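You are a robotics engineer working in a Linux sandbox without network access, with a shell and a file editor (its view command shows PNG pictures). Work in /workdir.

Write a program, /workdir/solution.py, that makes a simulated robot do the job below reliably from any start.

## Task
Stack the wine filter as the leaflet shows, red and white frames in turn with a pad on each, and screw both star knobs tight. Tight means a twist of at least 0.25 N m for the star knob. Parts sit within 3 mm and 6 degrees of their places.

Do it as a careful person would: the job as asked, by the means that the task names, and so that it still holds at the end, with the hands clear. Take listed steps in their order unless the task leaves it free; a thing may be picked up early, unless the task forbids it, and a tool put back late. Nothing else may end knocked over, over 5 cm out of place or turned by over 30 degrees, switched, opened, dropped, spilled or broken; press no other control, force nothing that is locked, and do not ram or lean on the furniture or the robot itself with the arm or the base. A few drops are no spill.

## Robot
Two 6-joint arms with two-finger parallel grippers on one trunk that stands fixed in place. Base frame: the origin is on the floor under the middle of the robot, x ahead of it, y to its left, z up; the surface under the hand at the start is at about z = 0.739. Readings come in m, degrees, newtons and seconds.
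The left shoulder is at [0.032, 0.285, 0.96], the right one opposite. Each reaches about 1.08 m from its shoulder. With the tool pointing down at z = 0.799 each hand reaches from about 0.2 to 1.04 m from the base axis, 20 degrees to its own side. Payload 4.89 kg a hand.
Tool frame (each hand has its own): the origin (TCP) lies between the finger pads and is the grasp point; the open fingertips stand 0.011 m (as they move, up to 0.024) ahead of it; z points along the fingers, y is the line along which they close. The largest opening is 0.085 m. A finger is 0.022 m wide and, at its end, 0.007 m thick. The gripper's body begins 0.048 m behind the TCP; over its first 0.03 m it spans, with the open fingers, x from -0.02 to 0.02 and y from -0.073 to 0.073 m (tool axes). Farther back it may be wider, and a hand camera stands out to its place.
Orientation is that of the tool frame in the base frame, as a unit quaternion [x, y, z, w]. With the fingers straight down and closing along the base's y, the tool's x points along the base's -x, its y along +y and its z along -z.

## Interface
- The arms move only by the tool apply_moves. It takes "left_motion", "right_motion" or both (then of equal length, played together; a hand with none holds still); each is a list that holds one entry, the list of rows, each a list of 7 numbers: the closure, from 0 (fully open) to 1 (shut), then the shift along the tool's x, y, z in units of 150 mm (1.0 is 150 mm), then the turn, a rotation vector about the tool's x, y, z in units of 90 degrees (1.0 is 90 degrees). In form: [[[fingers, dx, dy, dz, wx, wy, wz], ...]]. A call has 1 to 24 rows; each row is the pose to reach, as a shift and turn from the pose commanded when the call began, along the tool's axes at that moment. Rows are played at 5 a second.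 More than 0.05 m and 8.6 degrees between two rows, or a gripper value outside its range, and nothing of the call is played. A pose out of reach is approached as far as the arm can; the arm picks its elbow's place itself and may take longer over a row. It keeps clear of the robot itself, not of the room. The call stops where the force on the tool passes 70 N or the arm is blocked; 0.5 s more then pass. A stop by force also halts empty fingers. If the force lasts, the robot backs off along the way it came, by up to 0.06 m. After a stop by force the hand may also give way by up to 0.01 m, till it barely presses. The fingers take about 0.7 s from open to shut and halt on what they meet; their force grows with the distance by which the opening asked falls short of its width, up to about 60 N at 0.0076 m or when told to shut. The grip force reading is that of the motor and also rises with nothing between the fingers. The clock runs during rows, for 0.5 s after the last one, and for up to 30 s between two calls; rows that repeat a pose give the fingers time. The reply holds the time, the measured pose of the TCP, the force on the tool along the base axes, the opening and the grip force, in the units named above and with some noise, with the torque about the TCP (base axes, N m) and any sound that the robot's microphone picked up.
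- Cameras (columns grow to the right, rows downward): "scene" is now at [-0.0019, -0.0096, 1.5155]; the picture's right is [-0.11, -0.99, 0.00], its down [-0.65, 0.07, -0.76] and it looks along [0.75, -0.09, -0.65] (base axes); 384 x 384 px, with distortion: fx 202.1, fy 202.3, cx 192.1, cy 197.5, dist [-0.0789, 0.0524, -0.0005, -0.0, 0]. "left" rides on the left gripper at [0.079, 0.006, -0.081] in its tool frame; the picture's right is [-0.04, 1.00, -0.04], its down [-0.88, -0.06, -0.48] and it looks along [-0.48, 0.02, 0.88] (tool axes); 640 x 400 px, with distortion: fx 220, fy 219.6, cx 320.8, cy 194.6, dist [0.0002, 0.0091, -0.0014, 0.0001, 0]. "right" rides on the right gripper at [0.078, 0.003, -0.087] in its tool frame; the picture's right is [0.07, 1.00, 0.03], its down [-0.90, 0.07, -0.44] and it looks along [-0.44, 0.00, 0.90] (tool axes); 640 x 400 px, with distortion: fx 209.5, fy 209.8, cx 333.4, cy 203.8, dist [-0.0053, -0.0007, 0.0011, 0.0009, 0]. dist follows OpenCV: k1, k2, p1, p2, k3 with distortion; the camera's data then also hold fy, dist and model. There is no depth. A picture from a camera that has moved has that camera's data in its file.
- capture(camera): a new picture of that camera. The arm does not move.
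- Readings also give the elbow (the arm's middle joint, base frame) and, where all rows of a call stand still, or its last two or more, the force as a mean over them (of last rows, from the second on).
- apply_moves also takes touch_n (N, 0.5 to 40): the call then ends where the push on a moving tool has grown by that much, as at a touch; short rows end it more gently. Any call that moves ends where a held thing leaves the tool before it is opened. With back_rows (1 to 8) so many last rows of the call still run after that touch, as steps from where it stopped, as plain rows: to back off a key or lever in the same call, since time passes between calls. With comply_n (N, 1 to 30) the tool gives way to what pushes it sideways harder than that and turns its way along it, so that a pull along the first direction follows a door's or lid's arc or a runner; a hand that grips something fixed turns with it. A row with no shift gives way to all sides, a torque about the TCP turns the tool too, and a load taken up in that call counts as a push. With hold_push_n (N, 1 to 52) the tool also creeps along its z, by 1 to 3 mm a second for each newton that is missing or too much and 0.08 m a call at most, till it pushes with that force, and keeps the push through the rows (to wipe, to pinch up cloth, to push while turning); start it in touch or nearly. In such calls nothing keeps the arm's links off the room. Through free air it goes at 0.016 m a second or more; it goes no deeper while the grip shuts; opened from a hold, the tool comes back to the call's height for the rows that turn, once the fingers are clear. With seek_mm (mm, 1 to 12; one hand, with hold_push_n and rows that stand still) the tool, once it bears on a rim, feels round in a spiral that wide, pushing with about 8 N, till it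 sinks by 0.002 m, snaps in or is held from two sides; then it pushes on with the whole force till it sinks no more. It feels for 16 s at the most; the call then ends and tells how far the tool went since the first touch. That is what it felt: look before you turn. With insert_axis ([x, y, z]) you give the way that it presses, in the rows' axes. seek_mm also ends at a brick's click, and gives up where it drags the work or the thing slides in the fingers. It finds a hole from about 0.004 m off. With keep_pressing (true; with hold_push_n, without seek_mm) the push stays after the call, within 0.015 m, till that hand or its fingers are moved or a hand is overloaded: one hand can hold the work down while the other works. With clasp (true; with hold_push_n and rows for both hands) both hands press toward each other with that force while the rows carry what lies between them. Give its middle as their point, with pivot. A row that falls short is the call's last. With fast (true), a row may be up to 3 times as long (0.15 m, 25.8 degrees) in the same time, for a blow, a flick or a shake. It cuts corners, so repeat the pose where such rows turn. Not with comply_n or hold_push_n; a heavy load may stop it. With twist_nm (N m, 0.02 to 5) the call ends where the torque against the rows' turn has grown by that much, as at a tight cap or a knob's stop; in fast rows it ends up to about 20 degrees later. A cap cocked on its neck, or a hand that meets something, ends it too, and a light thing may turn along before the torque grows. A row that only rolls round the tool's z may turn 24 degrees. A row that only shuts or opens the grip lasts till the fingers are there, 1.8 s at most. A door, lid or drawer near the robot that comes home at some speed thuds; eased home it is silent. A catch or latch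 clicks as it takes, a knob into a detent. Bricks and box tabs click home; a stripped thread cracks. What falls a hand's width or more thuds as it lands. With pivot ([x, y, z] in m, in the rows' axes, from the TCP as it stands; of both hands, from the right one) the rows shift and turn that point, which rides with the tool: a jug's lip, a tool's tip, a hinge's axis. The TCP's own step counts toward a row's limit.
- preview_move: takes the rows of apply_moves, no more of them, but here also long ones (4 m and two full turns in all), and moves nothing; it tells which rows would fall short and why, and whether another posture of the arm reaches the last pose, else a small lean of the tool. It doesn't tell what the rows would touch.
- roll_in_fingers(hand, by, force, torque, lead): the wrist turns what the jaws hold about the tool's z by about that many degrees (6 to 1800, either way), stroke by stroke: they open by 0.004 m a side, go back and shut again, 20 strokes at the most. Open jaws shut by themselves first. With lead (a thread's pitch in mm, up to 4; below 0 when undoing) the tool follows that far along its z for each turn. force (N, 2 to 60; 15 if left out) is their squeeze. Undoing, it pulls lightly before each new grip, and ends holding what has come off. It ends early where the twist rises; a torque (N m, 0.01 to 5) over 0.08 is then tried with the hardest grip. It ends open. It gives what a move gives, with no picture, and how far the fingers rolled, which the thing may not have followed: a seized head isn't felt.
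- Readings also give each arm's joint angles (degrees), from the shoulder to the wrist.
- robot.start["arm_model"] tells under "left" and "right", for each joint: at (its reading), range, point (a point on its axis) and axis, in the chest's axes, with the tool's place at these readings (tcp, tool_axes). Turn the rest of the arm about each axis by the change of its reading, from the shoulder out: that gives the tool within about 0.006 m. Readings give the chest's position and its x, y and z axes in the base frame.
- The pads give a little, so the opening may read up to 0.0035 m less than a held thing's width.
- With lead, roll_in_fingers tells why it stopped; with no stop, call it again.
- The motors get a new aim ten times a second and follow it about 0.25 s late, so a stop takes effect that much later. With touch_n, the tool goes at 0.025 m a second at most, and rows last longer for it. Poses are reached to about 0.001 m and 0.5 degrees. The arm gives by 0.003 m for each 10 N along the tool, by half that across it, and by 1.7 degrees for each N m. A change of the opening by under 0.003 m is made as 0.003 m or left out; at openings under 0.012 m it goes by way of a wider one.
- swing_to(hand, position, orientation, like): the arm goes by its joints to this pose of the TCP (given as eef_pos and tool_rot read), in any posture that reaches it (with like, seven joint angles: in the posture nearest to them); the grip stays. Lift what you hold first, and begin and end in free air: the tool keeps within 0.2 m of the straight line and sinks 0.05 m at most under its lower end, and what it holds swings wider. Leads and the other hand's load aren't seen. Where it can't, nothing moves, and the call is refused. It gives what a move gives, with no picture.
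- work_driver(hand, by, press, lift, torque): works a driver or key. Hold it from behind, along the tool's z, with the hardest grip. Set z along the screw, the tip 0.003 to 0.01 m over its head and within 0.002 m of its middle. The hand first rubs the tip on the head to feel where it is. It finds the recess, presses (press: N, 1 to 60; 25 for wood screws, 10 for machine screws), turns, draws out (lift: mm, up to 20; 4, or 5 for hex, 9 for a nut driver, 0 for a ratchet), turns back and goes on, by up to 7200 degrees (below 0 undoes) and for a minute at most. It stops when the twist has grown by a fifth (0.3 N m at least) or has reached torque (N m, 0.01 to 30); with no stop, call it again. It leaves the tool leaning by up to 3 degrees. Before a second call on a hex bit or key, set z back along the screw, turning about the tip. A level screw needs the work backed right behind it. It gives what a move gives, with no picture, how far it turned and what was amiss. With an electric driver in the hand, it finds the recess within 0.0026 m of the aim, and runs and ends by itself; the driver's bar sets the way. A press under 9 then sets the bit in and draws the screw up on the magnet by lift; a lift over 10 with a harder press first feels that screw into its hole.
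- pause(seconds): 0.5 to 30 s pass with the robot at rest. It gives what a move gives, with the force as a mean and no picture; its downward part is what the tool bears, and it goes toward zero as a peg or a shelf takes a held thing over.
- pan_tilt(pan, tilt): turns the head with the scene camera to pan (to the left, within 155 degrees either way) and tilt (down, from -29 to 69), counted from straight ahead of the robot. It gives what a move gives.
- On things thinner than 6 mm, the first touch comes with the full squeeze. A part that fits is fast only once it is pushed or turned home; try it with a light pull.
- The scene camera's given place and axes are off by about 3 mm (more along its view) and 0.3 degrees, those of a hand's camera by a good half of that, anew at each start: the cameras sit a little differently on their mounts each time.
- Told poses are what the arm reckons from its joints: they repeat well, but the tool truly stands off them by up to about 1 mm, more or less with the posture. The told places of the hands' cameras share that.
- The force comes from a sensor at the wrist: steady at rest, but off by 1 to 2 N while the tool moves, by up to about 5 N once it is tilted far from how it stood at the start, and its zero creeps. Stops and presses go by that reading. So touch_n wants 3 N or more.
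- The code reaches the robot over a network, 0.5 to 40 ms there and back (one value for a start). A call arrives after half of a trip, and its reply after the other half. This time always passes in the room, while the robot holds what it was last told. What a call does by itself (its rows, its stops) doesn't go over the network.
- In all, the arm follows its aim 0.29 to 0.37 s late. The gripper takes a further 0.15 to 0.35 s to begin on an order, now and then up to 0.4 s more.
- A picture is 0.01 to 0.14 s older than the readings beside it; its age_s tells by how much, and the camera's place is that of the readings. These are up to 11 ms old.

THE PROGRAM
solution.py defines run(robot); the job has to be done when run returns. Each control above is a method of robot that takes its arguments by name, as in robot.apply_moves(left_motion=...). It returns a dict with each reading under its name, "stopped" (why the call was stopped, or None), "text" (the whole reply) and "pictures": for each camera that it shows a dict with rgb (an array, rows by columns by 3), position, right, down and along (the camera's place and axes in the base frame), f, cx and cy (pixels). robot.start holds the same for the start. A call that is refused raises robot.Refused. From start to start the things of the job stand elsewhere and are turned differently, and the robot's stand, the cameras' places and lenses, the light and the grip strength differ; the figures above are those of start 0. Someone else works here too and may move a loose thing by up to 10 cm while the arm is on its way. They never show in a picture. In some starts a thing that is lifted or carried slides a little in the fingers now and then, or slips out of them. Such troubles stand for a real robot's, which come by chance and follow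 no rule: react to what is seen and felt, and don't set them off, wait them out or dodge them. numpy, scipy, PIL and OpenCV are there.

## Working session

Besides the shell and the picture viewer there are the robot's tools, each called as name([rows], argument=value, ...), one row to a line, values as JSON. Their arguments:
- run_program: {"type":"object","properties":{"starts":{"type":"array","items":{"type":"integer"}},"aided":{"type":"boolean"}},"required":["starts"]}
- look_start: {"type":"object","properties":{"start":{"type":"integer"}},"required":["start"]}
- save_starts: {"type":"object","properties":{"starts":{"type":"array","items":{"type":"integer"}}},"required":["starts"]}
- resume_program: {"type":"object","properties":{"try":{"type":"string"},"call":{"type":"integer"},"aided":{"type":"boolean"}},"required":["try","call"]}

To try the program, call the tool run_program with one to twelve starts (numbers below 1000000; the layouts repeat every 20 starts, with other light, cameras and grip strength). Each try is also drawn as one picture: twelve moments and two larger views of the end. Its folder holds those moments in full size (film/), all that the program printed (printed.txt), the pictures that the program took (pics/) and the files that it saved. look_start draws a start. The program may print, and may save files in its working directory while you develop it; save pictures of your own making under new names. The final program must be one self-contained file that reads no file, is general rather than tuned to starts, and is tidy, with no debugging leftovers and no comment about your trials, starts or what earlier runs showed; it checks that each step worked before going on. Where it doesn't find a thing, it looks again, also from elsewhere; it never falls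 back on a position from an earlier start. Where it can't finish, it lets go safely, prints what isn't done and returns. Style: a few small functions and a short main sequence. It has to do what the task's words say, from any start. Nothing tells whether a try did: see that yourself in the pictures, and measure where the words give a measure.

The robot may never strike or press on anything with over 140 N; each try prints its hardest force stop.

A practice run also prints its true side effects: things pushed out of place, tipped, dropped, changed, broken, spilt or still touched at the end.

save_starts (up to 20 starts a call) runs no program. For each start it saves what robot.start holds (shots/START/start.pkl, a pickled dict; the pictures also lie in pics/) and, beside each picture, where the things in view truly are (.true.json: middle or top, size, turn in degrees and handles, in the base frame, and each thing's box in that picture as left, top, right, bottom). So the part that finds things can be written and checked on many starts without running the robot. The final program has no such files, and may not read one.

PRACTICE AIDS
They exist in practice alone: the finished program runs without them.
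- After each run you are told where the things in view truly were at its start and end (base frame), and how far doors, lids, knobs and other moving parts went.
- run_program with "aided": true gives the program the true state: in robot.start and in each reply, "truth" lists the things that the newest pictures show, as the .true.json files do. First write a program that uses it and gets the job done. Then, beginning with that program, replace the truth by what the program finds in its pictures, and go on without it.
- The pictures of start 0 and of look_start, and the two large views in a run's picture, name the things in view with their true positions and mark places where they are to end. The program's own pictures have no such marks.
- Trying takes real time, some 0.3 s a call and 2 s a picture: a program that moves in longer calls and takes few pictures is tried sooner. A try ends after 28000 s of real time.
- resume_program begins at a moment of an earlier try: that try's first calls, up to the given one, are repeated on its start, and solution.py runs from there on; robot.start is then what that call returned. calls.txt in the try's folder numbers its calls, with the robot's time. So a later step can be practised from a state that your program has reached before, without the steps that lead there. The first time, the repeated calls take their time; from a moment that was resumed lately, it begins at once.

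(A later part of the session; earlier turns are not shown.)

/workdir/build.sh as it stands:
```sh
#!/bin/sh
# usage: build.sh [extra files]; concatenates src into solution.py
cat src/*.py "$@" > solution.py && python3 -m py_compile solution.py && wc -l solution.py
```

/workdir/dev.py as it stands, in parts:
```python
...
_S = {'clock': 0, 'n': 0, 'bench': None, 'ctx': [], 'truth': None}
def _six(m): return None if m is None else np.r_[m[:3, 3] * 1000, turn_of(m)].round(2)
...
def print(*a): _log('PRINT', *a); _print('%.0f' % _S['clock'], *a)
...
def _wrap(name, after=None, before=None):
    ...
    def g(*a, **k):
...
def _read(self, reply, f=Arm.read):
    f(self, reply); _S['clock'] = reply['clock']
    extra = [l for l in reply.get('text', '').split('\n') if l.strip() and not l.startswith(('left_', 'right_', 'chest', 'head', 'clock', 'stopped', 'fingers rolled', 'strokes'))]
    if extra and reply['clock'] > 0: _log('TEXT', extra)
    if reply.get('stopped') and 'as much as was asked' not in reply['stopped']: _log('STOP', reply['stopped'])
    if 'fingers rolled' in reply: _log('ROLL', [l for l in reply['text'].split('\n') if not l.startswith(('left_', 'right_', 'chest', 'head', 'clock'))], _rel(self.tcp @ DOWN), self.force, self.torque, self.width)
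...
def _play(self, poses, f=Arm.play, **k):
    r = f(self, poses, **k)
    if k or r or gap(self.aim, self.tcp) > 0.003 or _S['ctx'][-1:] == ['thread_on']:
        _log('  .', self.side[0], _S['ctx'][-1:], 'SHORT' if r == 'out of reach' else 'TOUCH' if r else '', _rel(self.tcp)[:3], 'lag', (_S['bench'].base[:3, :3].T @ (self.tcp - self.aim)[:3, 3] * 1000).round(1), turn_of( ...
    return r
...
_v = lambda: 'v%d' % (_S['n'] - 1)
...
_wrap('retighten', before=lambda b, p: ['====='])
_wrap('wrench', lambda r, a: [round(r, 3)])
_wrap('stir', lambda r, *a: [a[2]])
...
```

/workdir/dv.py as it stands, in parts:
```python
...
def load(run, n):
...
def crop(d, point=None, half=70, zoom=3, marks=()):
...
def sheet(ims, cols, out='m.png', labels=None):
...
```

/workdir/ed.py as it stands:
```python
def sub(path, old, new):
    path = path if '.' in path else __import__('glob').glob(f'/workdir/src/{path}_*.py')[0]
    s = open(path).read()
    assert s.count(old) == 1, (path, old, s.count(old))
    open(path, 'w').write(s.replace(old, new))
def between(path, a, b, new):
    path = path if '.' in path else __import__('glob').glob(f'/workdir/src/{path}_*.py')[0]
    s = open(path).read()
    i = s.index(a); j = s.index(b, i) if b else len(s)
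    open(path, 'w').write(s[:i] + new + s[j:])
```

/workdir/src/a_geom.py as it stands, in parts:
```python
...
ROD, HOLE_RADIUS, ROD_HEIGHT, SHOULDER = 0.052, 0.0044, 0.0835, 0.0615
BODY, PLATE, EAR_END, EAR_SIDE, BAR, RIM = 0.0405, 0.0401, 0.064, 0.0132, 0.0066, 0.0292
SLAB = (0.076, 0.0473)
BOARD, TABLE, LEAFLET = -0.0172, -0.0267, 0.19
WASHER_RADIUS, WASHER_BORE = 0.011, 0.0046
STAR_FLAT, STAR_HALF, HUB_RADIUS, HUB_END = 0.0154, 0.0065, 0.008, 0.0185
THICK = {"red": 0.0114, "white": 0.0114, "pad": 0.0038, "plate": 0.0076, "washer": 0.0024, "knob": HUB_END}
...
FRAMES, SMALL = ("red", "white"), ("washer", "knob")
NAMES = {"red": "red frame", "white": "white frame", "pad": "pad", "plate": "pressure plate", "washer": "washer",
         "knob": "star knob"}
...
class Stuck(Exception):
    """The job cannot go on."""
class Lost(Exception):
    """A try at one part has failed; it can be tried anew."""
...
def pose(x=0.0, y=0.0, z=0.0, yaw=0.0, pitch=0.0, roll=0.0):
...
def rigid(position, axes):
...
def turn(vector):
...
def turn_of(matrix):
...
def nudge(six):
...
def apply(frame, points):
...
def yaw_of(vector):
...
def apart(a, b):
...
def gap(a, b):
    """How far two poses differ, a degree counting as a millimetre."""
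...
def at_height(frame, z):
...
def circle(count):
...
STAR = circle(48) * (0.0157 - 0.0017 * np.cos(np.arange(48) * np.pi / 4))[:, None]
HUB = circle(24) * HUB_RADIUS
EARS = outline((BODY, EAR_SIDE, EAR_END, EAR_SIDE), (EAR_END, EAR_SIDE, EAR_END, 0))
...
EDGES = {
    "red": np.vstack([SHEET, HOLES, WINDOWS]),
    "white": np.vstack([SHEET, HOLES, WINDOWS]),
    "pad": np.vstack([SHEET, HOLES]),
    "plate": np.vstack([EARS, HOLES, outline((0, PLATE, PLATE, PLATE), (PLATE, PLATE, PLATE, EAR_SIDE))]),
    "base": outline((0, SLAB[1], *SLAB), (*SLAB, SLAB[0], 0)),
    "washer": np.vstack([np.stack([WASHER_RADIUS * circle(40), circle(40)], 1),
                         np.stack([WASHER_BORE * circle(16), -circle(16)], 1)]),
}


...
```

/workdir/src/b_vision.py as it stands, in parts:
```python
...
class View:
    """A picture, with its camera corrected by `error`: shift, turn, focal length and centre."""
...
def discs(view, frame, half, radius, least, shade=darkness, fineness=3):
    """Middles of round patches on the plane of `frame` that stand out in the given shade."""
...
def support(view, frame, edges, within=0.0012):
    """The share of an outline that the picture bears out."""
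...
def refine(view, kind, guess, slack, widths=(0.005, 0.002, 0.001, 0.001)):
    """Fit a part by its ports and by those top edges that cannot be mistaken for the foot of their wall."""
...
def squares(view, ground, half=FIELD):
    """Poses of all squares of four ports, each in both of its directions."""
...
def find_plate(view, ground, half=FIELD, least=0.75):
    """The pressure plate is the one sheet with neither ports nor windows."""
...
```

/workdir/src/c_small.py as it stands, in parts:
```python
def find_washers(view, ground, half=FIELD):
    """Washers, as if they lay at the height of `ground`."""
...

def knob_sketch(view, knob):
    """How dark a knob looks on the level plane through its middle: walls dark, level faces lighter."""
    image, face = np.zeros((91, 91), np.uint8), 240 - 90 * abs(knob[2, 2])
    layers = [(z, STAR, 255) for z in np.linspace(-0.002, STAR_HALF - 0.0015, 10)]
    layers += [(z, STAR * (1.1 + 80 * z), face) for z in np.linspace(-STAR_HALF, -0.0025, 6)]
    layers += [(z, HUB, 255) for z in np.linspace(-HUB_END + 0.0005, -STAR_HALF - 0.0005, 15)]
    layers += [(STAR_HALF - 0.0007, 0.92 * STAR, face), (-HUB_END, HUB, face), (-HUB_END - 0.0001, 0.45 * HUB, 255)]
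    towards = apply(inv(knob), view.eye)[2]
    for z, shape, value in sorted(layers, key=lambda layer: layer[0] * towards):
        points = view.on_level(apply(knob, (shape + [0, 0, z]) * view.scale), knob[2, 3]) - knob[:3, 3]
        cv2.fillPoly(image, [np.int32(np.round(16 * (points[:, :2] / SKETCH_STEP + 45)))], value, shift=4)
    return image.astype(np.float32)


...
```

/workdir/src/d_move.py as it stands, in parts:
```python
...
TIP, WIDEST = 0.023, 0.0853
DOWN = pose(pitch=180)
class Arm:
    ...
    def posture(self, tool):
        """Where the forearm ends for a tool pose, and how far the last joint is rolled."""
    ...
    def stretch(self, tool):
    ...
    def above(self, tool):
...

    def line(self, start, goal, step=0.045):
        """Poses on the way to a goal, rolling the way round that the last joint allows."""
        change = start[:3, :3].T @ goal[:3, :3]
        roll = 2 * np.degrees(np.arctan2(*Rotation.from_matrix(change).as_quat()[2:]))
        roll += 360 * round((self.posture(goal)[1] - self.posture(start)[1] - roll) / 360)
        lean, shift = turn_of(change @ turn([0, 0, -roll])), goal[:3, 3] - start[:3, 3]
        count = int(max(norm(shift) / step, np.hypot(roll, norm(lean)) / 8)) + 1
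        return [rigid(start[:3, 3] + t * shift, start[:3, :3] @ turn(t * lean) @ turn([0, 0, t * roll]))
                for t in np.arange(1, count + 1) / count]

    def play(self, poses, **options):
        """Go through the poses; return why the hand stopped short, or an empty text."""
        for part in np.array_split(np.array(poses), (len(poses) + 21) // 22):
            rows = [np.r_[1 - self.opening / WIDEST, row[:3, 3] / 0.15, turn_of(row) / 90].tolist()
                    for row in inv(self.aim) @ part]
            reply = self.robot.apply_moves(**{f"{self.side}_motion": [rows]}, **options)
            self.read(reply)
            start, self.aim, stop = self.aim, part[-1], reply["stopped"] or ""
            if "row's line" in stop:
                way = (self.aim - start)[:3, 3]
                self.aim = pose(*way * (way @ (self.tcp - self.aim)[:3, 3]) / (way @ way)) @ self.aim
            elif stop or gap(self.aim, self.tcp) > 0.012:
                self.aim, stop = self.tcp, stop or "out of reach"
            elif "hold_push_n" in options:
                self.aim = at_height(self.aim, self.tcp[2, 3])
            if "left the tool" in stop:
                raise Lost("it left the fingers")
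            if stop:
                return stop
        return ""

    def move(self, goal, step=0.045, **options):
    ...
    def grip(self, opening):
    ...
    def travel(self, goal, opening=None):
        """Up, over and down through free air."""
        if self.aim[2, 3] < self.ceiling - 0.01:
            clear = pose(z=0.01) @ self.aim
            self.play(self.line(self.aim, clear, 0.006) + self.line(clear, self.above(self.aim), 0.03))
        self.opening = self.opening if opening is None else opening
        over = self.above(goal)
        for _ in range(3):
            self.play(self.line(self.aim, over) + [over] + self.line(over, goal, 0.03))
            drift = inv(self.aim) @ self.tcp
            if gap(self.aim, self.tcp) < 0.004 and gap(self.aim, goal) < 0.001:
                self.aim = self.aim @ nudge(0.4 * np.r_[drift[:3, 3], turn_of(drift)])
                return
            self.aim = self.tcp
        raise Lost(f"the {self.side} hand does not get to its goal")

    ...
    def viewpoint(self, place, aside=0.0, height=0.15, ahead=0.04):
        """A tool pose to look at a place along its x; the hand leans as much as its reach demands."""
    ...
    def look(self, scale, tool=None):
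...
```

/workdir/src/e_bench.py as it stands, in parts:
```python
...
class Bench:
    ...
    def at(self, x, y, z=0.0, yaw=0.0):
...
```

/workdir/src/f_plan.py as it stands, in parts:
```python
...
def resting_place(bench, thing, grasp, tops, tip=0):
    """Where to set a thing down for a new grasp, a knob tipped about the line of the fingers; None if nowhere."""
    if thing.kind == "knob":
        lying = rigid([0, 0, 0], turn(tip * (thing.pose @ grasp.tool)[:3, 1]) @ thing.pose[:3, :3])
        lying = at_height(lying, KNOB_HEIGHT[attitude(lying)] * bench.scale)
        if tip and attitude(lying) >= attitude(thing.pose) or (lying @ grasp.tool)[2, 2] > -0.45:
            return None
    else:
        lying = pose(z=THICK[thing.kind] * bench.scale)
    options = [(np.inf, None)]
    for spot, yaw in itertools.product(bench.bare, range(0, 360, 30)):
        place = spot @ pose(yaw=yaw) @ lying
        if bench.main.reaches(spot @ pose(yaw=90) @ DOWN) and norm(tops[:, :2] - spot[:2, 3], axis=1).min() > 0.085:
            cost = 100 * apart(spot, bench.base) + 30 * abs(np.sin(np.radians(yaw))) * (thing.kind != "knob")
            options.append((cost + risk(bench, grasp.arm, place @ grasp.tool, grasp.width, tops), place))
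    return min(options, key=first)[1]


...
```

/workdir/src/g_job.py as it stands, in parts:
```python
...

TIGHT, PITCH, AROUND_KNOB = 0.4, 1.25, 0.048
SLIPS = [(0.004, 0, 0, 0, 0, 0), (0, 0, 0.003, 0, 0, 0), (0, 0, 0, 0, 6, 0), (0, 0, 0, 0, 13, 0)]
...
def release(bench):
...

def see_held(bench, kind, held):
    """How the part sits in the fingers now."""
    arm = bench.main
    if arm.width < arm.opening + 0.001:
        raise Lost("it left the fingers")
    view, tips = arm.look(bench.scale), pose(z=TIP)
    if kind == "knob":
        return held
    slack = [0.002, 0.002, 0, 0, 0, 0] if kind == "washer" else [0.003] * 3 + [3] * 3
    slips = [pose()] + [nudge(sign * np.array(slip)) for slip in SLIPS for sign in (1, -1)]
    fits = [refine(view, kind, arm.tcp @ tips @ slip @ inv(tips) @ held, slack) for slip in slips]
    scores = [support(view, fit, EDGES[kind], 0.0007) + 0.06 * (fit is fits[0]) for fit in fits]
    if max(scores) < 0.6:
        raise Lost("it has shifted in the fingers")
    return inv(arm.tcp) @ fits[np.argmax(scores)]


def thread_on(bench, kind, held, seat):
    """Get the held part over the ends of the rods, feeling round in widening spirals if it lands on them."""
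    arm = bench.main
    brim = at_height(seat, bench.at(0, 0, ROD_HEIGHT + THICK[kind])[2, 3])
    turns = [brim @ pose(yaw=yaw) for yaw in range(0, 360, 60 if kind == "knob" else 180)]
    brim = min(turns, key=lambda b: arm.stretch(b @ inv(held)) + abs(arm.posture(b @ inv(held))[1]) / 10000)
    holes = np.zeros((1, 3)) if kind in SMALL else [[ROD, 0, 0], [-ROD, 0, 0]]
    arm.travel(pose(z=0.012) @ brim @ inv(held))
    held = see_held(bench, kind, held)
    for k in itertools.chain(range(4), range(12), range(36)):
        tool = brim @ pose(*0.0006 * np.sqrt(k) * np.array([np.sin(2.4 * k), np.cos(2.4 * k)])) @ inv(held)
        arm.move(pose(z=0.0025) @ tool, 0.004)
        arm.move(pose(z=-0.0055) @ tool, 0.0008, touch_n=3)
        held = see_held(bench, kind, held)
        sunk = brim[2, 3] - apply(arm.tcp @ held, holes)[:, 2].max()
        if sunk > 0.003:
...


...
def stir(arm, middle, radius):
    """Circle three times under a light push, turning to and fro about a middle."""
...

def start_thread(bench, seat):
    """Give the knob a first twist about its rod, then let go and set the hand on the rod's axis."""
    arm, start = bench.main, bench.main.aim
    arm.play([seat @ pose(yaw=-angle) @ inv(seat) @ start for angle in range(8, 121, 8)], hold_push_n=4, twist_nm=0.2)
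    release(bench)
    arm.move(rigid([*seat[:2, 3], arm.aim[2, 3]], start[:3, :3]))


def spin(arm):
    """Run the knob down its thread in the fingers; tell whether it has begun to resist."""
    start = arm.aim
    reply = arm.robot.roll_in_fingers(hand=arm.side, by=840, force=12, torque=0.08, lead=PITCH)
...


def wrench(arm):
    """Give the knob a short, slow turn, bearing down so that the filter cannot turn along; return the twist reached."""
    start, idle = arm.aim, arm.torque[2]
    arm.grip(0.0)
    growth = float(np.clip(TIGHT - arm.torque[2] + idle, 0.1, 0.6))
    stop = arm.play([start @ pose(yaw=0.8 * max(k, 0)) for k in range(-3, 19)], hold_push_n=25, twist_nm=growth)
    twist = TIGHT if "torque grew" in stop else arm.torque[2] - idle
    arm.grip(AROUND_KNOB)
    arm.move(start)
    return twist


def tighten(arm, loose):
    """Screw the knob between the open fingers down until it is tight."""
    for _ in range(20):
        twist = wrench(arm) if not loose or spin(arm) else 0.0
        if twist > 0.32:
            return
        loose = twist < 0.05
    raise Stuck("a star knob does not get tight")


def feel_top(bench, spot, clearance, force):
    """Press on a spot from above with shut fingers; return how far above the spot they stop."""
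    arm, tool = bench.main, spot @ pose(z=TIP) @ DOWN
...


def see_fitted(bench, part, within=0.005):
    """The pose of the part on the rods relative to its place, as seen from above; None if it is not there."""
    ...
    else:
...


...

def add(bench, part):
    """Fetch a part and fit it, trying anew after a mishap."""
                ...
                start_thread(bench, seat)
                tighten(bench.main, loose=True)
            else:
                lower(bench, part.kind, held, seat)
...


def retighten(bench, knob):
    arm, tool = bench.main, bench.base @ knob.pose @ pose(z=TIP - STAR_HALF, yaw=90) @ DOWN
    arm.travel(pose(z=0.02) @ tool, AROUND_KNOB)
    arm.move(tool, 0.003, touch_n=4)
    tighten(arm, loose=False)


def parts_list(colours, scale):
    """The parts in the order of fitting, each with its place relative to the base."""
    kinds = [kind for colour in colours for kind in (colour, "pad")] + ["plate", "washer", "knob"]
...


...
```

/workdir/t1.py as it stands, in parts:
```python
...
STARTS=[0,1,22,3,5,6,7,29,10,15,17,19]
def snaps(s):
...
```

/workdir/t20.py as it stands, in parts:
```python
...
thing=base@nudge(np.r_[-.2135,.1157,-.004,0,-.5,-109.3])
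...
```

```bash
cd /workdir && cat > t24.py <<'E'
from t1 import *
def six(m): return np.r_[m[:3, 3] * 1000, turn_of(m)].round(1)
cal=pickle.load(open('cal.pkl','rb'))
BARB=np.array((0.0614,-0.0577,-0.0086))
def find_barbs(view, base):
    level = base @ pose(0, *BARB[1:]*view.scale)
    spots = discs(view, level @ np.diag([1, 2.5, 1, 1]), 0.18, 0.0045, 0.7, brassiness, 6)
    for a, b in itertools.permutations(spots[:12], 2):
        if abs(norm(a - b) - 2 * BARB[0] * view.scale) < 0.002 and (a - b) @ base[:3, 0] > 0.1:
            return pose(*(a + b) / 2, yaw_of(a - b)) @ inv(level) @ base
for s in STARTS:
    fr,sc,err=cal[s]; out=[]
    for tag,h,p in snaps(s):
        if tag=='cal':
            r=find_barbs(View(p,err[h],sc),fr); out.append(r is not None and six(inv(fr)@r)[[0,1,5]])
    print(s,*out)
E
python3 t24.py
cat > t25.py <<'E'
from dv import *
def rim(z,keep,k=1.0):
    nrm=np.cross(np.roll(STAR,-1,0)-np.roll(STAR,1,0),[0,0,1]); nrm/=norm(nrm,axis=1,keepdims=True)
    return np.stack([STAR*k+[0,0,z],nrm],1)[keep]
EDGES['knob']=np.vstack([rim(STAR_HALF-0.0012,STAR[:,0]<-0.007),rim(-0.002,STAR[:,0]>0.007)])
ims=[];lab=[]
for run,ns in (('014_start42',(74,75,125,136)),('014_start43',(80,81,86,122)),('013_start49',None)):
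    if ns is None:
        ns=[int(f[-7:-4]) for f in sorted(glob.glob(f'runs/{run}/v*.pkl')) if (lambda d:d['ctx'][-1:]==['see_held'] and d['held'][0]=='knob')(pickle.load(open(f,'rb')))][:4]
    for n in ns:
        d=load(run,n); v=d['view']; held=d['held'][1]
        held=max((held@pose(yaw=y) for y in range(0,360,60)),key=lambda h:h[0,0]); g=d['tcp']@held
        a=refine(v,'knob',g,[.002,.002,0,0,0,3]); b=refine(v,'knob',g,[.002,.002,0,0,4,3])
        print(run,n,six(inv(g)@a),support(v,a,EDGES['knob'],.0007).round(2),six(inv(g)@b),support(v,b,EDGES['knob'],.0007).round(2),'at',six(inv(d['base'])@a)[:2],six(inv(d['base'])@g)[:2])
        ims.append(crop(d,g[:3,3],55,3,[(apply(g,EDGES['knob'][:,0]*d['scale']),(255,0,0)),(apply(a,EDGES['knob'][:,0]*d['scale']),(0,255,0))])); lab.append(n)
sheet(ims,4,labels=lab)
E
python3 t25.py
```

```text
0 [ 0.9  1.2 -0.1] [-1.   0.1  0.1] [-0.2 -0.3 -0.2] [-0.2  0.2  0.2] [ 0.5 -0.7  0.2]
1 [ 1.  -0.1 -0.1] [-1.1 -0.1 -0. ] [-0.4 -1.  -0.1] [-0.1  0.1  0. ] [ 0.6 -0.8  0. ]
22 False [-0.8 -0.1 -0.2] [-0.3 -1.  -0. ] [-0.   0.3  0.1] [ 0.6 -1.2  0.1]
3 [ 1.1 -0.1 -0.1] [-1.2 -0.2  0.1] [-0.8 -1.   0. ] [-0.2  0.1 -0. ] [ 0.6 -0.8  0. ]
5 [ 1.1  0.  -0.1] [-1.  -0.3 -0.1] [-0.5 -1.  -0.1] [-0.5 -0.3  0.4] [ 0.4 -1.1  0.3]
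6 [ 1.2  0.5 -0.1] [-1.3  0.3  0.1] [-0.7 -0.9 -0. ] [-0.1  0.4  0.1] [ 0.8 -0.5 -0. ]
7 [ 1.2 -0.3 -0.1] [-1.1 -0.4  0.1] [-0.2 -1.5 -0.2] [ 0.1 -0.1  0.1] [ 0.3 -1.5  0.2]
29 [ 1.4 -0.5 -0.3] [-1.1 -0.6  0.1] [-0.7 -1.   0.2] [-0.  -0.1  0. ] [ 0.3 -1.3  0.2]
10 [ 1.2 -0.  -0.1] [-1.  -0.5  0. ] [-0.6 -1.   0.1] [-0.1 -0.   0.2] [ 0.7 -1.4  0.1]
15 [ 1.1  0.  -0.1] [-1.1 -0.3  0. ] [-0.7 -1.   0.1] [-0.4 -0.   0.4] [ 0.4 -0.9  0.2]
17 [ 1.2  0.2 -0.1] [-1.2  0.1  0. ] [-0.5 -1.  -0.1] [-0.2  0.3  0.1] [ 0.4 -0.9  0.1]
19 [ 1.2  0.1 -0.1] [-1.1  0.2  0.1] [-0.7 -0.8 -0. ] [-0.1  0.3  0.1] [ 0.6 -0.7  0.1]
014_start42 74 [ 3.38  0.11  0.   -0.   -0.    0.18] 0.7 [ 2.91  0.02  0.   -0.    5.4   1.02] 0.88 at [50.11 -2.92] [51.71  0.06]
014_start42 75 [ 2.82 -0.06  0.    0.    0.    0.01] 0.79 [ 2.45 -0.14  0.   -0.    4.46  0.  ] 0.85 at [50.64 -2.39] [52.11  0.02]
014_start42 125 [ 2.15 -0.07  0.   -0.   -0.   -3.21] 0.64 [ 2.32  0.14  0.   -0.    6.39 -0.98] 0.88 at [-53.46  -1.36] [-52.32   0.47]
014_start42 136 [ 1.79  0.07  0.   -0.   -0.   -2.56] 0.67 [ 2.01  0.33  0.   -0.    4.93 -0.53] 0.94 at [-54.19  -0.24] [-53.36   1.34]
014_start43 80 [ 2.58  0.19  0.   -0.    0.   -0.34] 0.67 [ 1.94  0.03  0.   -0.    7.03 -0.42] 0.88 at [52.17 -1.7 ] [53.29  0.63]
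014_start43 81 [ 1.77 -0.27  0.   -0.   -0.   -0.39] 0.7 [ 1.22 -0.42  0.   -0.    5.13 -0.23] 0.88 at [51.72 -1.71] [52.84 -0.31]
014_start43 86 [ 0.5  -0.08  0.    0.    0.   -3.48] 0.58 [ 0.97  0.08 -0.   -0.    6.85 -1.49] 0.94 at [-53.54  -0.62] [-53.23  -0.23]
014_start43 122 [ 0.37 -0.29 -0.   -0.    0.   -3.22] 0.64 [ 1.26 -0.18 -0.    0.    8.25 -2.12] 0.94 at [-54.34   2.55] [-53.9    2.73]
013_start49 84 [ 1.06 -0.27 -0.    0.   -0.   -1.96] 0.58 [ 1.78 -0.11  0.   -0.    6.19  0.68] 0.94 at [54.94 -0.81] [54.63  0.24]
013_start49 85 [ 0.99 -0.03  0.    0.    0.    2.29] 0.58 [ 1.63 -0.29  0.   -0.    5.85  0.31] 1.0 at [54.37 -1.21] [53.9  -0.34]
013_start49 89 [ 0.59 -0.08 -0.   -0.   -0.   -0.54] 0.61 [ 1.19 -0.   -0.   -0.    6.81  0.39] 0.91 at [-54.26  -0.84] [-54.49  -0.28]
013_start49 90 [ 2.04 -0.35 -0.   -0.   -0.    0.32] 0.61 [ 1.63 -0.43  0.    0.    5.68 -0.27] 0.85 at [-53.56  -2.12] [-54.27  -0.17]
```

View /workdir/m.png

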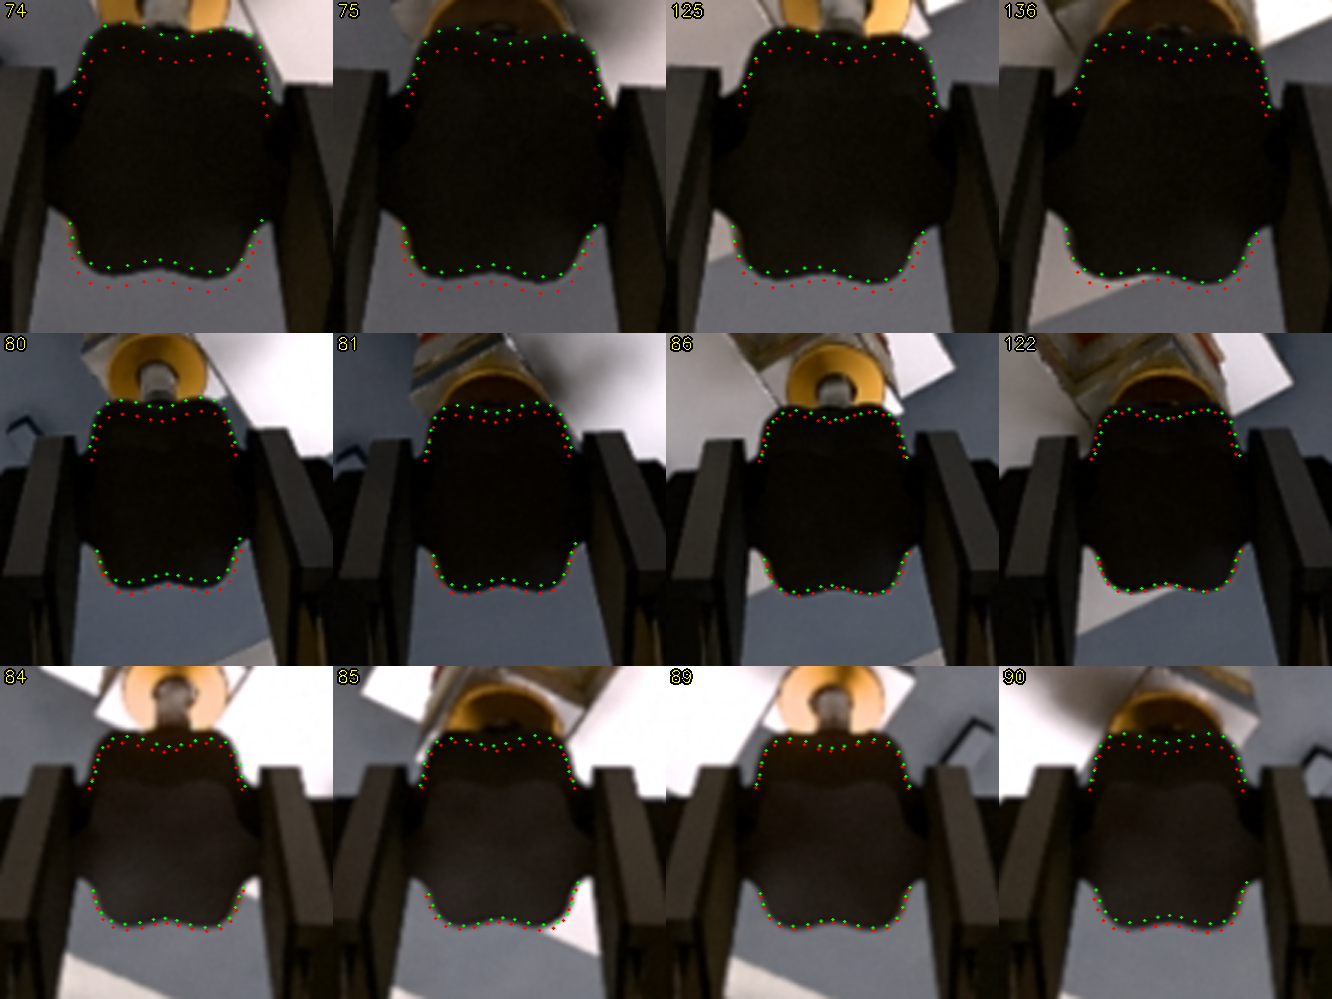

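```bash
cd /workdir && sed -i 's/BARB=np.array((0.0614,-0.0577,-0.0086))/BARB=np.array((0.0607,-0.0577,-0.006))/' t24.py && python3 t24.py | cut -c1-100
cat > t25.py <<'E'
from dv import *
def rim(z,keep,k=1.0):
    nrm=np.cross(np.roll(STAR,-1,0)-np.roll(STAR,1,0),[0,0,1]); nrm/=norm(nrm,axis=1,keepdims=True)
    return np.stack([STAR*k+[0,0,z],nrm],1)[keep]
D=[(r,n,load(r,n)) for r,ns in (('014_start42',(74,75,125,136)),('014_start43',(80,81,86,122)),('013_start49',(84,85,89,90))) for n in ns]
for zt,zb in ((0.0045,-0.0045),(0.0047,-0.005)):
  EDGES['knob']=np.vstack([rim(zt,STAR[:,0]<-0.007),rim(zb,STAR[:,0]>0.007)]); print(zt,zb)
  for run,n,d in D:
        v=d['view']; held=d['held'][1]
        held=max((held@pose(yaw=y) for y in range(0,360,60)),key=lambda h:h[0,0]); g=d['tcp']@held
        a=refine(v,'knob',g,[.002,.002,0,0,0,3]); b=refine(v,'knob',g,[.002,.002,0,0,4,3])
        print(run,n,six(inv(g)@a)[[0,1,5]],support(v,a,EDGES['knob'],.0007).round(2),six(inv(g)@b)[[0,1,4,5]],support(v,b,EDGES['knob'],.0007).round(2),'at',six(inv(d['base'])@a)[:2],six(inv(d['base'])@g)[:3]/[1,1,d['scale']],round(52*d['scale'],1))
E
python3 t25.py
```

```text
0 [-0.2  1.1 -0.1] [0.1 0.3 0.1] [ 0.5  0.4 -0.2] [-0.2  0.4  0.2] [-0.2 -0.   0.2]
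1 [-0.2  0.2 -0.1] [ 0.2  0.2 -0. ] [ 0.2 -0.2 -0.1] [-0.   0.3  0. ] [-0. -0. -0.]
22 False [ 0.4  0.1 -0.2] [ 0.4 -0.2 -0. ] [-0.1  0.4  0. ] [-0.2 -0.4  0.1]
3 [-0.1  0.2 -0.2] [0.1 0.1 0.1] [-0.1 -0.2  0.1] [-0.1  0.3 -0. ] [-0.1 -0.   0. ]
5 [-0.1  0.3 -0. ] [ 0.2 -0.  -0.1] [ 0.2 -0.1 -0. ] [-0.5 -0.1  0.4] [-0.3 -0.2  0.3]
6 [ 0.1  0.7 -0.1] [-0.1  0.6  0.1] [ 0.1 -0.2 -0. ] [-0.1  0.5  0.1] [ 0.   0.2 -0.1]
7 [-0.1  0.1 -0.1] [ 0.2 -0.   0.1] [ 0.5 -0.6 -0.1] [0.  0.2 0.1] [-0.4 -0.5  0.1]
29 [ 0.1 -0.2 -0.3] [ 0.1 -0.2  0.1] [-0.  -0.3  0.1] [-0.1  0.2  0.1] [-0.3 -0.3  0.2]
10 [-0.1  0.3 -0.1] [ 0.2 -0.2  0.1] [ 0.1 -0.2  0.1] [-0.1  0.2  0.2] [-0.1 -0.5  0.1]
15 [-0.   0.3 -0.1] [0.2 0.  0. ] [-0.  -0.2  0.1] [-0.4  0.2  0.4] [-0.3 -0.1  0.2]
17 [-0.1  0.5 -0.1] [ 0.   0.3 -0. ] [ 0.2 -0.2 -0.1] [-0.2  0.5  0.1] [-0.2 -0.   0. ]
19 [-0.   0.3 -0.1] [0.  0.4 0. ] [-0.   0.1  0. ] [-0.1  0.5  0.1] [-0.1  0.1  0.1]
0.0045 -0.0045
014_start42 74 [1.91 0.11 0.61] 0.73 [1.88 0.11 3.25 0.75] 0.88 at [50.85 -1.65] [ 51.71   0.06 114.26] 51.9
014_start42 75 [ 1.44 -0.18 -0.85] 0.76 [ 1.29 -0.27  1.8   0.58] 0.79 at [51.23 -1.13] [52.11  0.02 97.53] 51.9
014_start42 125 [ 0.97 -0.19 -3.67] 0.7 [ 1.34  0.15  4.28 -1.  ] 0.85 at [-52.97  -0.28] [-52.32   0.47 114.46] 51.9
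014_start42 136 [ 0.76  0.3  -0.38] 0.91 [ 0.94  0.32  2.75 -0.42] 0.91 at [-53.49   0.54] [-53.36   1.34  97.53] 51.9
014_start43 80 [ 1.23  0.17 -0.52] 0.73 [ 1.07  0.03  5.24 -0.66] 0.88 at [52.82 -0.52] [ 53.29   0.63 113.45] 52.7
014_start43 81 [ 0.2  -0.18  0.21] 0.88 [ 0.19 -0.02  2.81  0.23] 0.91 at [52.59 -0.4 ] [52.84 -0.31 96.27] 52.7
014_start43 86 [-0.38 -0.1  -3.45] 0.7 [ 0.05  0.16  5.13 -1.11] 0.88 at [-53.12   0.15] [-53.23  -0.23 113.84] 52.7
014_start43 122 [-0.44 -0.21 -1.71] 0.76 [ 0.38 -0.19  6.52 -1.96] 0.91 at [-53.86   3.22] [-53.9    2.73  96.07] 52.7
013_start49 84 [ 0.4  -0.09 -0.54] 0.73 [ 0.67 -0.02  4.04  0.44] 0.91 at [54.75 -0.15] [ 54.63   0.24 113.92] 54.0
013_start49 85 [ 0.48 -0.33 -0.31] 0.7 [ 0.48 -0.31  3.84 -0.  ] 0.94 at [53.86 -0.92] [53.9  -0.34 95.99] 54.0
013_start49 89 [-0.69 -0.   -0.25] 0.7 [0.06 0.03 4.62 0.31] 0.88 at [-54.84   0.31] [-54.49  -0.28 113.63] 54.0
013_start49 90 [ 0.25 -0.38 -0.41] 0.76 [ 0.51 -0.33  3.61  0.08] 0.79 at [-54.48  -0.58] [-54.27  -0.17  96.19] 54.0
0.0047 -0.005
014_start42 74 [1.76 0.08 0.8 ] 0.91 [1.73 0.2  1.3  0.47] 0.85 at [50.9 -1.5] [ 51.71   0.06 114.26] 51.9
014_start42 75 [ 1.28  0.06 -0.88] 0.88 [ 1.28  0.05  0.12 -0.76] 0.91 at [51.52 -1.12] [52.11  0.02 97.53] 51.9
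014_start42 125 [ 1.15  0.07 -1.53] 0.79 [ 1.2   0.13  2.29 -0.95] 0.85 at [-52.83  -0.56] [-52.32   0.47 114.46] 51.9
014_start42 136 [ 0.8   0.26 -0.84] 0.94 [ 0.86  0.29  1.06 -0.63] 0.94 at [-53.54   0.53] [-53.36   1.34  97.53] 51.9
014_start43 80 [ 0.93  0.21 -0.19] 0.79 [ 0.95  0.12  3.16 -0.4 ] 0.91 at [53.01 -0.28] [ 53.29   0.63 113.45] 52.7
014_start43 81 [ 0.03 -0.07  0.08] 0.91 [ 0.09 -0.21  0.85 -0.19] 0.88 at [52.76 -0.31] [52.84 -0.31 96.27] 52.7
014_start43 86 [-0.2   0.04 -2.06] 0.79 [-0.09  0.16  3.07 -1.13] 0.85 at [-53.1   -0.07] [-53.23  -0.23 113.84] 52.7
014_start43 122 [-0.37  0.12  0.43] 0.85 [ 0.24 -0.18  4.42 -1.89] 0.91 at [-53.61   3.  ] [-53.9    2.73  96.07] 52.7
013_start49 84 [ 0.49 -0.06 -0.03] 0.91 [ 0.51 -0.06  2.15  0.27] 0.91 at [54.83 -0.21] [ 54.63   0.24 113.92] 54.0
013_start49 85 [ 0.31 -0.31 -0.24] 0.88 [ 0.33 -0.31  1.88 -0.11] 0.94 at [53.79 -0.76] [53.9  -0.34 95.99] 54.0
013_start49 89 [-0.1  -0.01 -0.13] 0.82 [-0.09  0.04  2.68  0.23] 0.88 at [-54.56  -0.2 ] [-54.49  -0.28 113.63] 54.0
013_start49 90 [ 0.24 -0.34 -0.19] 0.85 [ 1.   -0.05  4.13  2.99] 0.85 at [-54.45  -0.55] [-54.27  -0.17  96.19] 54.0
```

```bash
cd /workdir && cp -r src src_bak14 && python3 - <<'E'
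from ed import *
# A. paths
between('d','    def line(self','    def play(', '''    def line(self, start, goal, step=0.045):
        """Poses on the way to a goal. What is held level stays so, and the last joint rolls the way round that it can."""
        change, axis = start[:3, :3].T @ goal[:3, :3], -(start + goal)[2, :3] / norm((start + goal)[2, :3])
        quaternion = Rotation.from_matrix(change).as_quat()
        roll = 2 * np.degrees(np.arctan2(quaternion[:3] @ axis, quaternion[3]))
        roll += 360 * round((self.posture(goal)[1] - self.posture(start)[1] - roll) / 360)
        lean, shift = turn_of(change @ turn(-roll * axis)), goal[:3, 3] - start[:3, 3]
        count = int(max(norm(shift) / step, np.hypot(roll, norm(lean)) / 8)) + 1
        return [rigid(start[:3, 3] + t * shift, start[:3, :3] @ turn(t * lean) @ turn(t * roll * axis))
                for t in np.arange(1, count + 1) / count]

''')
sub('d','''        over = self.above(goal)
        for _ in range(3):
            self.play(self.line(self.aim, over) + [over] + self.line(over, goal, 0.03))
''','''        for _ in range(3):
            route = [self.aim]
            for waypoint in self.line(self.aim, self.above(goal)):
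                route += self.line(route[-1], self.above(waypoint), 0.048)
            self.play(route[1:] + route[-1:] + self.line(route[-1], goal, 0.03))
''')
sub('d','''            elif "hold_push_n" in options:
                self.aim = at_height(self.aim, self.tcp[2, 3])
''','')
# B. barbs
sub('a','SLAB = (0.076, 0.0473)\n','SLAB, BARB = (0.076, 0.0473), np.array([0.0607, -0.0576, -0.006])\n')
sub('c','def knob_sketch(','''def find_barbs(view, base):
    """The pose of the base by its two brass hose barbs, or None. On a stretched grid they look round."""
    level = base @ pose(0, *BARB[1:] * view.scale)
    spots = discs(view, level @ np.diag([1, 2.5, 1, 1]), 0.18, 0.0045, 0.7, brassiness, 6)
    for a, b in itertools.permutations(spots[:12], 2):
        if abs(norm(a - b) - 2 * BARB[0] * view.scale) < 0.002 and (a - b) @ base[:3, 0] > 0.1:
            return pose(*(a + b) / 2, yaw_of(a - b)) @ inv(level) @ base
    return None


def knob_sketch(''')
between('g','def see_fitted(','def add(','''def view_filter(bench):
    """Look at the filter from above, and follow it if it has been shifted."""
    for y in (0, -0.1, 0):
        view = bench.main.look(bench.scale, bench.main.viewpoint(bench.at(0, y, 0, 90)))
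        base = find_barbs(view, bench.base)
        if base is not None:
            if y == 0 and gap(base, bench.base) < 0.001:
                break
            bench.base = base
    return view


def see_fitted(bench, part):
    """The pose of a flat part on the rods relative to its place; None if it is not there."""
    view, seat = view_filter(bench), bench.base @ part.pose
    if part.kind == "washer":
        found = [washer.pose for washer in find_washers(view, seat, 0.01) if apart(washer.pose, seat) < 0.003]
    elif part.kind == "plate":
        found = [plate.pose for plate in find_plate(view, seat, 0.1, 0.5)]
    else:
        found = [frame for z in (0, 0.03, 0.06) for frame, _ in squares(view, seat @ pose(z=z), 0.06)]
    found = [inv(seat) @ frame @ pose(yaw=90 * k) for frame in found for k in range(4) if apart(frame, seat) < 0.005]
    return max((off for off in found if off[0, 0] > 0.99), key=lambda off: off[2, 3], default=None)


def seated(bench, part):
    """Whether a part lies in its place. One that has caught on the rods is worked down from its high end."""
    if part.kind == "knob":
        view_filter(bench)
        return abs(feel_top(bench, bench.base @ part.pose @ pose(z=STAR_HALF), 0.02, 3)) < 0.003
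    for _ in range(6):
        off = see_fitted(bench, part)
        if off is None or off[2, 3] < -0.6 * THICK[part.kind]:
            return False
        if off[2, 3] < 0.0028:
            return True
        feel_top(bench, bench.base @ part.pose @ pose(np.clip(off[2, 0], -0.018, 0.018)), off[2, 3] + 0.03, 8)
        stir(bench.main, bench.main.aim, 0.0012)
    raise Stuck(f"the {NAMES[part.kind]} is caught on the rods")


''')
sub('g','if off[0, 0] > 0.99)','if abs(yaw_of(off[:3, 0])) < 6)')
# C. knob in hand
sub('a','''HUB = circle(24)''','''LOBES = np.stack([STAR, np.cross(np.roll(STAR, -1, 0) - np.roll(STAR, 1, 0), [0, 0, 1])], 1)
LOBES[:, 1] /= norm(LOBES[:, 1], axis=1, keepdims=True)
HUB = circle(24)''')
sub('a','''-circle(16)], 1)]),
}''','''-circle(16)], 1)]),
    "knob": np.vstack([LOBES[STAR[:, 0] * z < -0.00004] + [[0, 0, z], [0, 0, 0]] for z in (0.0051, -0.0053)]),
}''')
sub('a','''LOBES[STAR[:, 0] * z < -0.00004] + [[0, 0, z], [0, 0, 0]] for z in (0.0051, -0.0053)]''','''LOBES[side * STAR[:, 0] < -0.007] + [[0, 0, 0.0052 * side], [0, 0, 0]] for side in (1, -1)]''')
between('g','def see_held(','    holes = np.zeros','''def see_held(bench, kind, held):
    """How the part sits in the fingers now. A knob has to sit as it was gripped."""
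    arm = bench.main
    if arm.width < arm.opening + 0.001:
        raise Lost("it left the fingers")
    view, tips = arm.look(bench.scale), pose(z=TIP)
    slack = [0.002, 0.002, 0, 0, 4 * (kind == "knob"), 0] if kind in SMALL else [0.003] * 3 + [3] * 3
    slips = [pose()] + [nudge(sign * np.array(slip)) for slip in SLIPS for sign in (1, -1)]
    fits = [refine(view, kind, arm.tcp @ tips @ slip @ inv(tips) @ held, slack) for slip in slips]
    score, fit = max(((support(view, fit, EDGES[kind], 0.0007) + 0.06 * (fit is fits[0]), fit) for fit in fits), key=first)
    if score < 0.6 or kind == "knob" and gap(fit, arm.tcp @ held) > 0.007:
        raise Lost("it has shifted in the fingers")
    return held if kind == "knob" else inv(arm.tcp) @ fit


def thread_on(bench, kind, held, seat):
    """Get the held part over the ends of the rods, feeling round in widening spirals if it lands on them."""
    arm = bench.main
    alike = np.array([pose(yaw=yaw) for yaw in range(0, 360, 60 if kind == "knob" else 180)])
    held = max(held @ alike, key=lambda h: h[0, 0])
    brim = min(at_height(seat, bench.at(0, 0, ROD_HEIGHT + THICK[kind])[2, 3]) @ alike,
               key=lambda b: arm.stretch(b @ inv(held)) + abs(arm.posture(b @ inv(held))[1]) / 10000)
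''')
# D. tightening
sub('g','TIGHT, PITCH, AROUND_KNOB = 0.4, 1.25, 0.048','TIGHT, PITCH, AROUND_KNOB, BEAR_DOWN = 0.4, 1.25, 0.048, 0.01')
between('g','def start_thread(','def spin(','''def start_thread(bench, seat):
    """Give the knob a first twist about its rod under a light push, then let go and set the hand on the rod's axis."""
    arm = bench.main
    arm.move(pose(z=-0.004) @ arm.aim, 0.0008, touch_n=3)
    start = arm.aim
    arm.play([seat @ pose(z=-0.0015, yaw=-angle) @ inv(seat) @ start for angle in range(8, 121, 8)], twist_nm=0.2)
    release(bench)
    arm.move(rigid([*seat[:2, 3], start[2, 3]], start[:3, :3]))


''')
between('g','def wrench(','def feel_top(','''def wrench(arm):
    """Give the knob a slow sixth of a turn, bearing down so that the filter cannot turn along; tell whether it is tight."""
    start, idle = arm.aim, arm.torque[2]
    arm.grip(0.0)
    arm.move(start @ pose(z=BEAR_DOWN), 0.002)
    for angles in np.arange(1, 61).reshape(3, 20):
        growth = float(np.clip(TIGHT - arm.torque[2] + idle, 0.1, 0.6))
        stop = arm.play([start @ pose(z=BEAR_DOWN, yaw=angle) for angle in angles], twist_nm=growth)
        if stop:
            break
    arm.move(at_height(arm.aim, arm.tcp[2, 3]), 0.003)
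    arm.grip(AROUND_KNOB)
    if not stop:
        arm.move(start)
    return "torque grew" in stop


def tighten(arm):
    """Screw the knob between the open fingers down until it is tight."""
    if not any(spin(arm) and wrench(arm) for _ in range(10)):
        raise Stuck("a star knob does not get tight")


''')
sub('g','''                tighten(bench.main, loose=True)
''','''                tighten(bench.main)
                part.pose = pose(*part.pose[:3, 3], yaw_of((inv(bench.base) @ bench.main.aim @ DOWN)[:3, 0]))
''')
between('g','def retighten(','def parts_list(','''def retighten(bench, knob):
    arm, tool = bench.main, bench.base @ knob.pose @ pose(z=TIP - STAR_HALF) @ DOWN
    arm.travel(pose(z=0.02) @ tool, AROUND_KNOB)
    arm.move(tool, 0.003, touch_n=4)
    if not wrench(arm):
        tighten(arm)


''')
# E. knob on its side points its star to the main arm's side
sub('f','''            cost = 100 * apart(spot, bench.base) + 30 * abs(np.sin(np.radians(yaw))) * (thing.kind != "knob")
''','''            askew = 1 - bench.main.sign * place[1, 2] if thing.kind == "knob" else abs(np.sin(np.radians(yaw)))
            cost = 100 * apart(spot, bench.base) + 30 * askew
''')
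sub('/workdir/dev.py',"""    if extra and reply['clock'] > 0""","""    extra = [l for l in extra if 'joints allow' not in l]
    if extra and reply['clock'] > 0""")
sub('/workdir/dev.py',"""_wrap('wrench', lambda r, a: [round(r, 3)])""","""_wrap('wrench', lambda r, a: [float(r)], lambda a: ['yaw %.1f' % yaw_of(a.tcp[:3, 0])])
_wrap('find_barbs', lambda r, v, b: [_v(), r is not None and _six(inv(b) @ r)[[0, 1, 5]]])""")
sub('/workdir/dev.py',"or _S['ctx'][-1:] == ['thread_on']:", "or _S['ctx'][-1:] in (['thread_on'], ['wrench']):")
E
./build.sh && python3 chk.py; python3 t20.py | tail -33 | awk '{print}' | sed -n '1~8p'; python3 t11.py; ./build.sh dev.py
```

```text
1110 solution.py
undefined {}
unused ['run']
[-193.11  174.27   14.61   94.12 -132.84   17.22]
[-96.25  48.38 131.17] tilt 0 low 127 [np.float64(95.0), np.float64(12.0)]
[-48.69 -24.21 131.22] tilt 0 low 127 [np.float64(56.0), np.float64(20.0)]
[-39.85 -42.27 131.19] tilt 0 low 127 [np.float64(45.0), np.float64(10.0)]
[ -0.37  -0.86 131.05] tilt 0 low 127 [np.float64(12.0), np.float64(13.0)]
0 r 13 3.8s red:l0/c3>r0/c3 pad:l0e/c1>r0e/c3 red:l10/c10>r0/c3 pad:l0e/c7>r0e/c3 pad:r10e/c18 plate:l30e/c53>r0/c1 washer:r10/c11
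1 l 13 2.5s white:r30/c31>l0/c3 white:l10/c12 pad:l30e/c36 knob:r30/c30>l30/c33>l0/c0
2 l 13 4.4s knob:l30/c31>l30/c32>l0/c0 white:r0/c0>l0/c2 white:r0/c3>l0/c2
3 l 13 2.3s white:r0s/c55>l0/c3
4 r 13 3.4s pad:r30e/c36 red:l0/c3>r0/c2 red:l10/c13>r0/c2 knob:l0/c0>r0/c0
5 r 13 2.9s red:l0/c0>r0/c2 red:l30e/c51>r0/c2 pad:r20e/c26 knob:l0/c0>r0/c0
6 l 13 3.2s white:r10/c10>l0/c2 white:r0/c0>l0/c2
7 l 13 3.0s white:r0/c3>l0/c3 pad:r0e/c1>l0e/c3
8 r 13 2.7s red:l0/c0>r0/c3
9 r 13 3.7s pad:r20e/c26 red:l0/c4>r0/c3 red:l20/c20>r0/c3 knob:r30/c30>r30/c34>r0/c1
10 r 13 3.3s red:l0/c0>r0/c2 white:l0/c0>r0/c2
11 l 13 3.0s pad:l30e/c36 plate:l10/c17 washer:l10/c11 white:r0/c3>l0/c2 white:r0/c0>l0/c2
12 l 13 2.6s pad:l10e/c17 red:l10/c12 white:r0/c0>l0/c3
13 l 13 3.2s white:r0/c0>l0/c3 white:r0/c3>l0/c3
14 l 13 3.2s white:r0/c4>l0/c2
15 r 13 2.2s red:r10/c10 red:l30/c30>r0/c3
16 r 12 2.7s pad:l0e/c1>r0e/c2 pad:r10e/c10>r0e/c2 pad:r30e/c36 red:r10/c14 red:l10/c14>r0/c3
17 l 13 3.3s white:r0/c2>l0/c3 white:r0/c4>l0/c3 pad:r0e/c1>l0e/c2 plate:l10/c44
18 r 13 3.3s pad:l0e/c1>r0e/c2 red:l0/c2>r0/c2 knob:l0/c1>r0/c0 white:r10/c11
19 l 13 3.2s white:r10/c11>l0/c2 white:r0/c2>l0/c2 pad:r0e/c7>l0e/c2 plate:l20/c52 washer:l10/c11
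21 l 13 2.4s pad:l30e/c36 knob:r30/c30>l30/c33>l0/c0 white:l10/c12 white:r30/c31>l0/c3
22 l 13 3.7s white:r0/c3>l0/c2 white:r0/c0>l0/c2 knob:r45/c121>l0/c0
23 l 12 2.0s white:r0s/c55>l0/c3
24 r 13 3.4s pad:r30e/c36 red:l0/c3>r0/c2 red:l10/c13>r0/c2 knob:l0/c0>r0/c0
25 r 13 2.9s pad:r20e/c26 red:l0/c0>r0/c2 red:l30e/c51>r0/c2 knob:l0/c0>r0/c0
26 l 13 3.1s white:r0/c0>l0/c2 white:r10/c10>l0/c2
27 l 13 2.9s pad:r0e/c1>l0e/c3 white:r0/c3>l0/c3
28 r 13 2.8s red:l0/c0>r0/c3
29 r 13 3.1s red:l0/c4>r0/c3 red:l20/c20>r0/c3 pad:r20e/c26 knob:l30/c30>r0/c1
30 r 13 3.3s red:l0/c0>r0/c2 white:l0/c0>r0/c2
31 l 13 3.1s pad:l30e/c36 plate:l10/c17 washer:l10/c11 white:r0/c3>l0/c2 white:r0/c0>l0/c2
32 l 13 2.6s pad:l10e/c17 red:l10/c12 white:r0/c0>l0/c3
33 l 13 3.2s white:r0/c0>l0/c3 white:r0/c3>l0/c3
34 l 13 3.2s white:r0/c4>l0/c2
35 r 13 2.2s red:r10/c10 red:l30/c30>r0/c3
36 r 13 2.8s pad:l0e/c1>r0e/c2 pad:r10e/c10>r0e/c2 pad:r30e/c36 red:r10/c14 red:l10/c14>r0/c3
37 l 13 3.2s pad:r0e/c1>l0e/c2 plate:l10/c44 white:r0/c4>l0/c3 white:r0/c2>l0/c3
38 r 13 3.2s pad:l0e/c1>r0e/c2 red:l0/c2>r0/c2 knob:l0/c1>r0/c0 white:r10/c11
39 l 13 3.2s pad:r0e/c7>l0e/c2 plate:l20/c52 washer:l10/c11 white:r0/c2>l0/c2 white:r10/c11>l0/c2
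1189 solution.py
```

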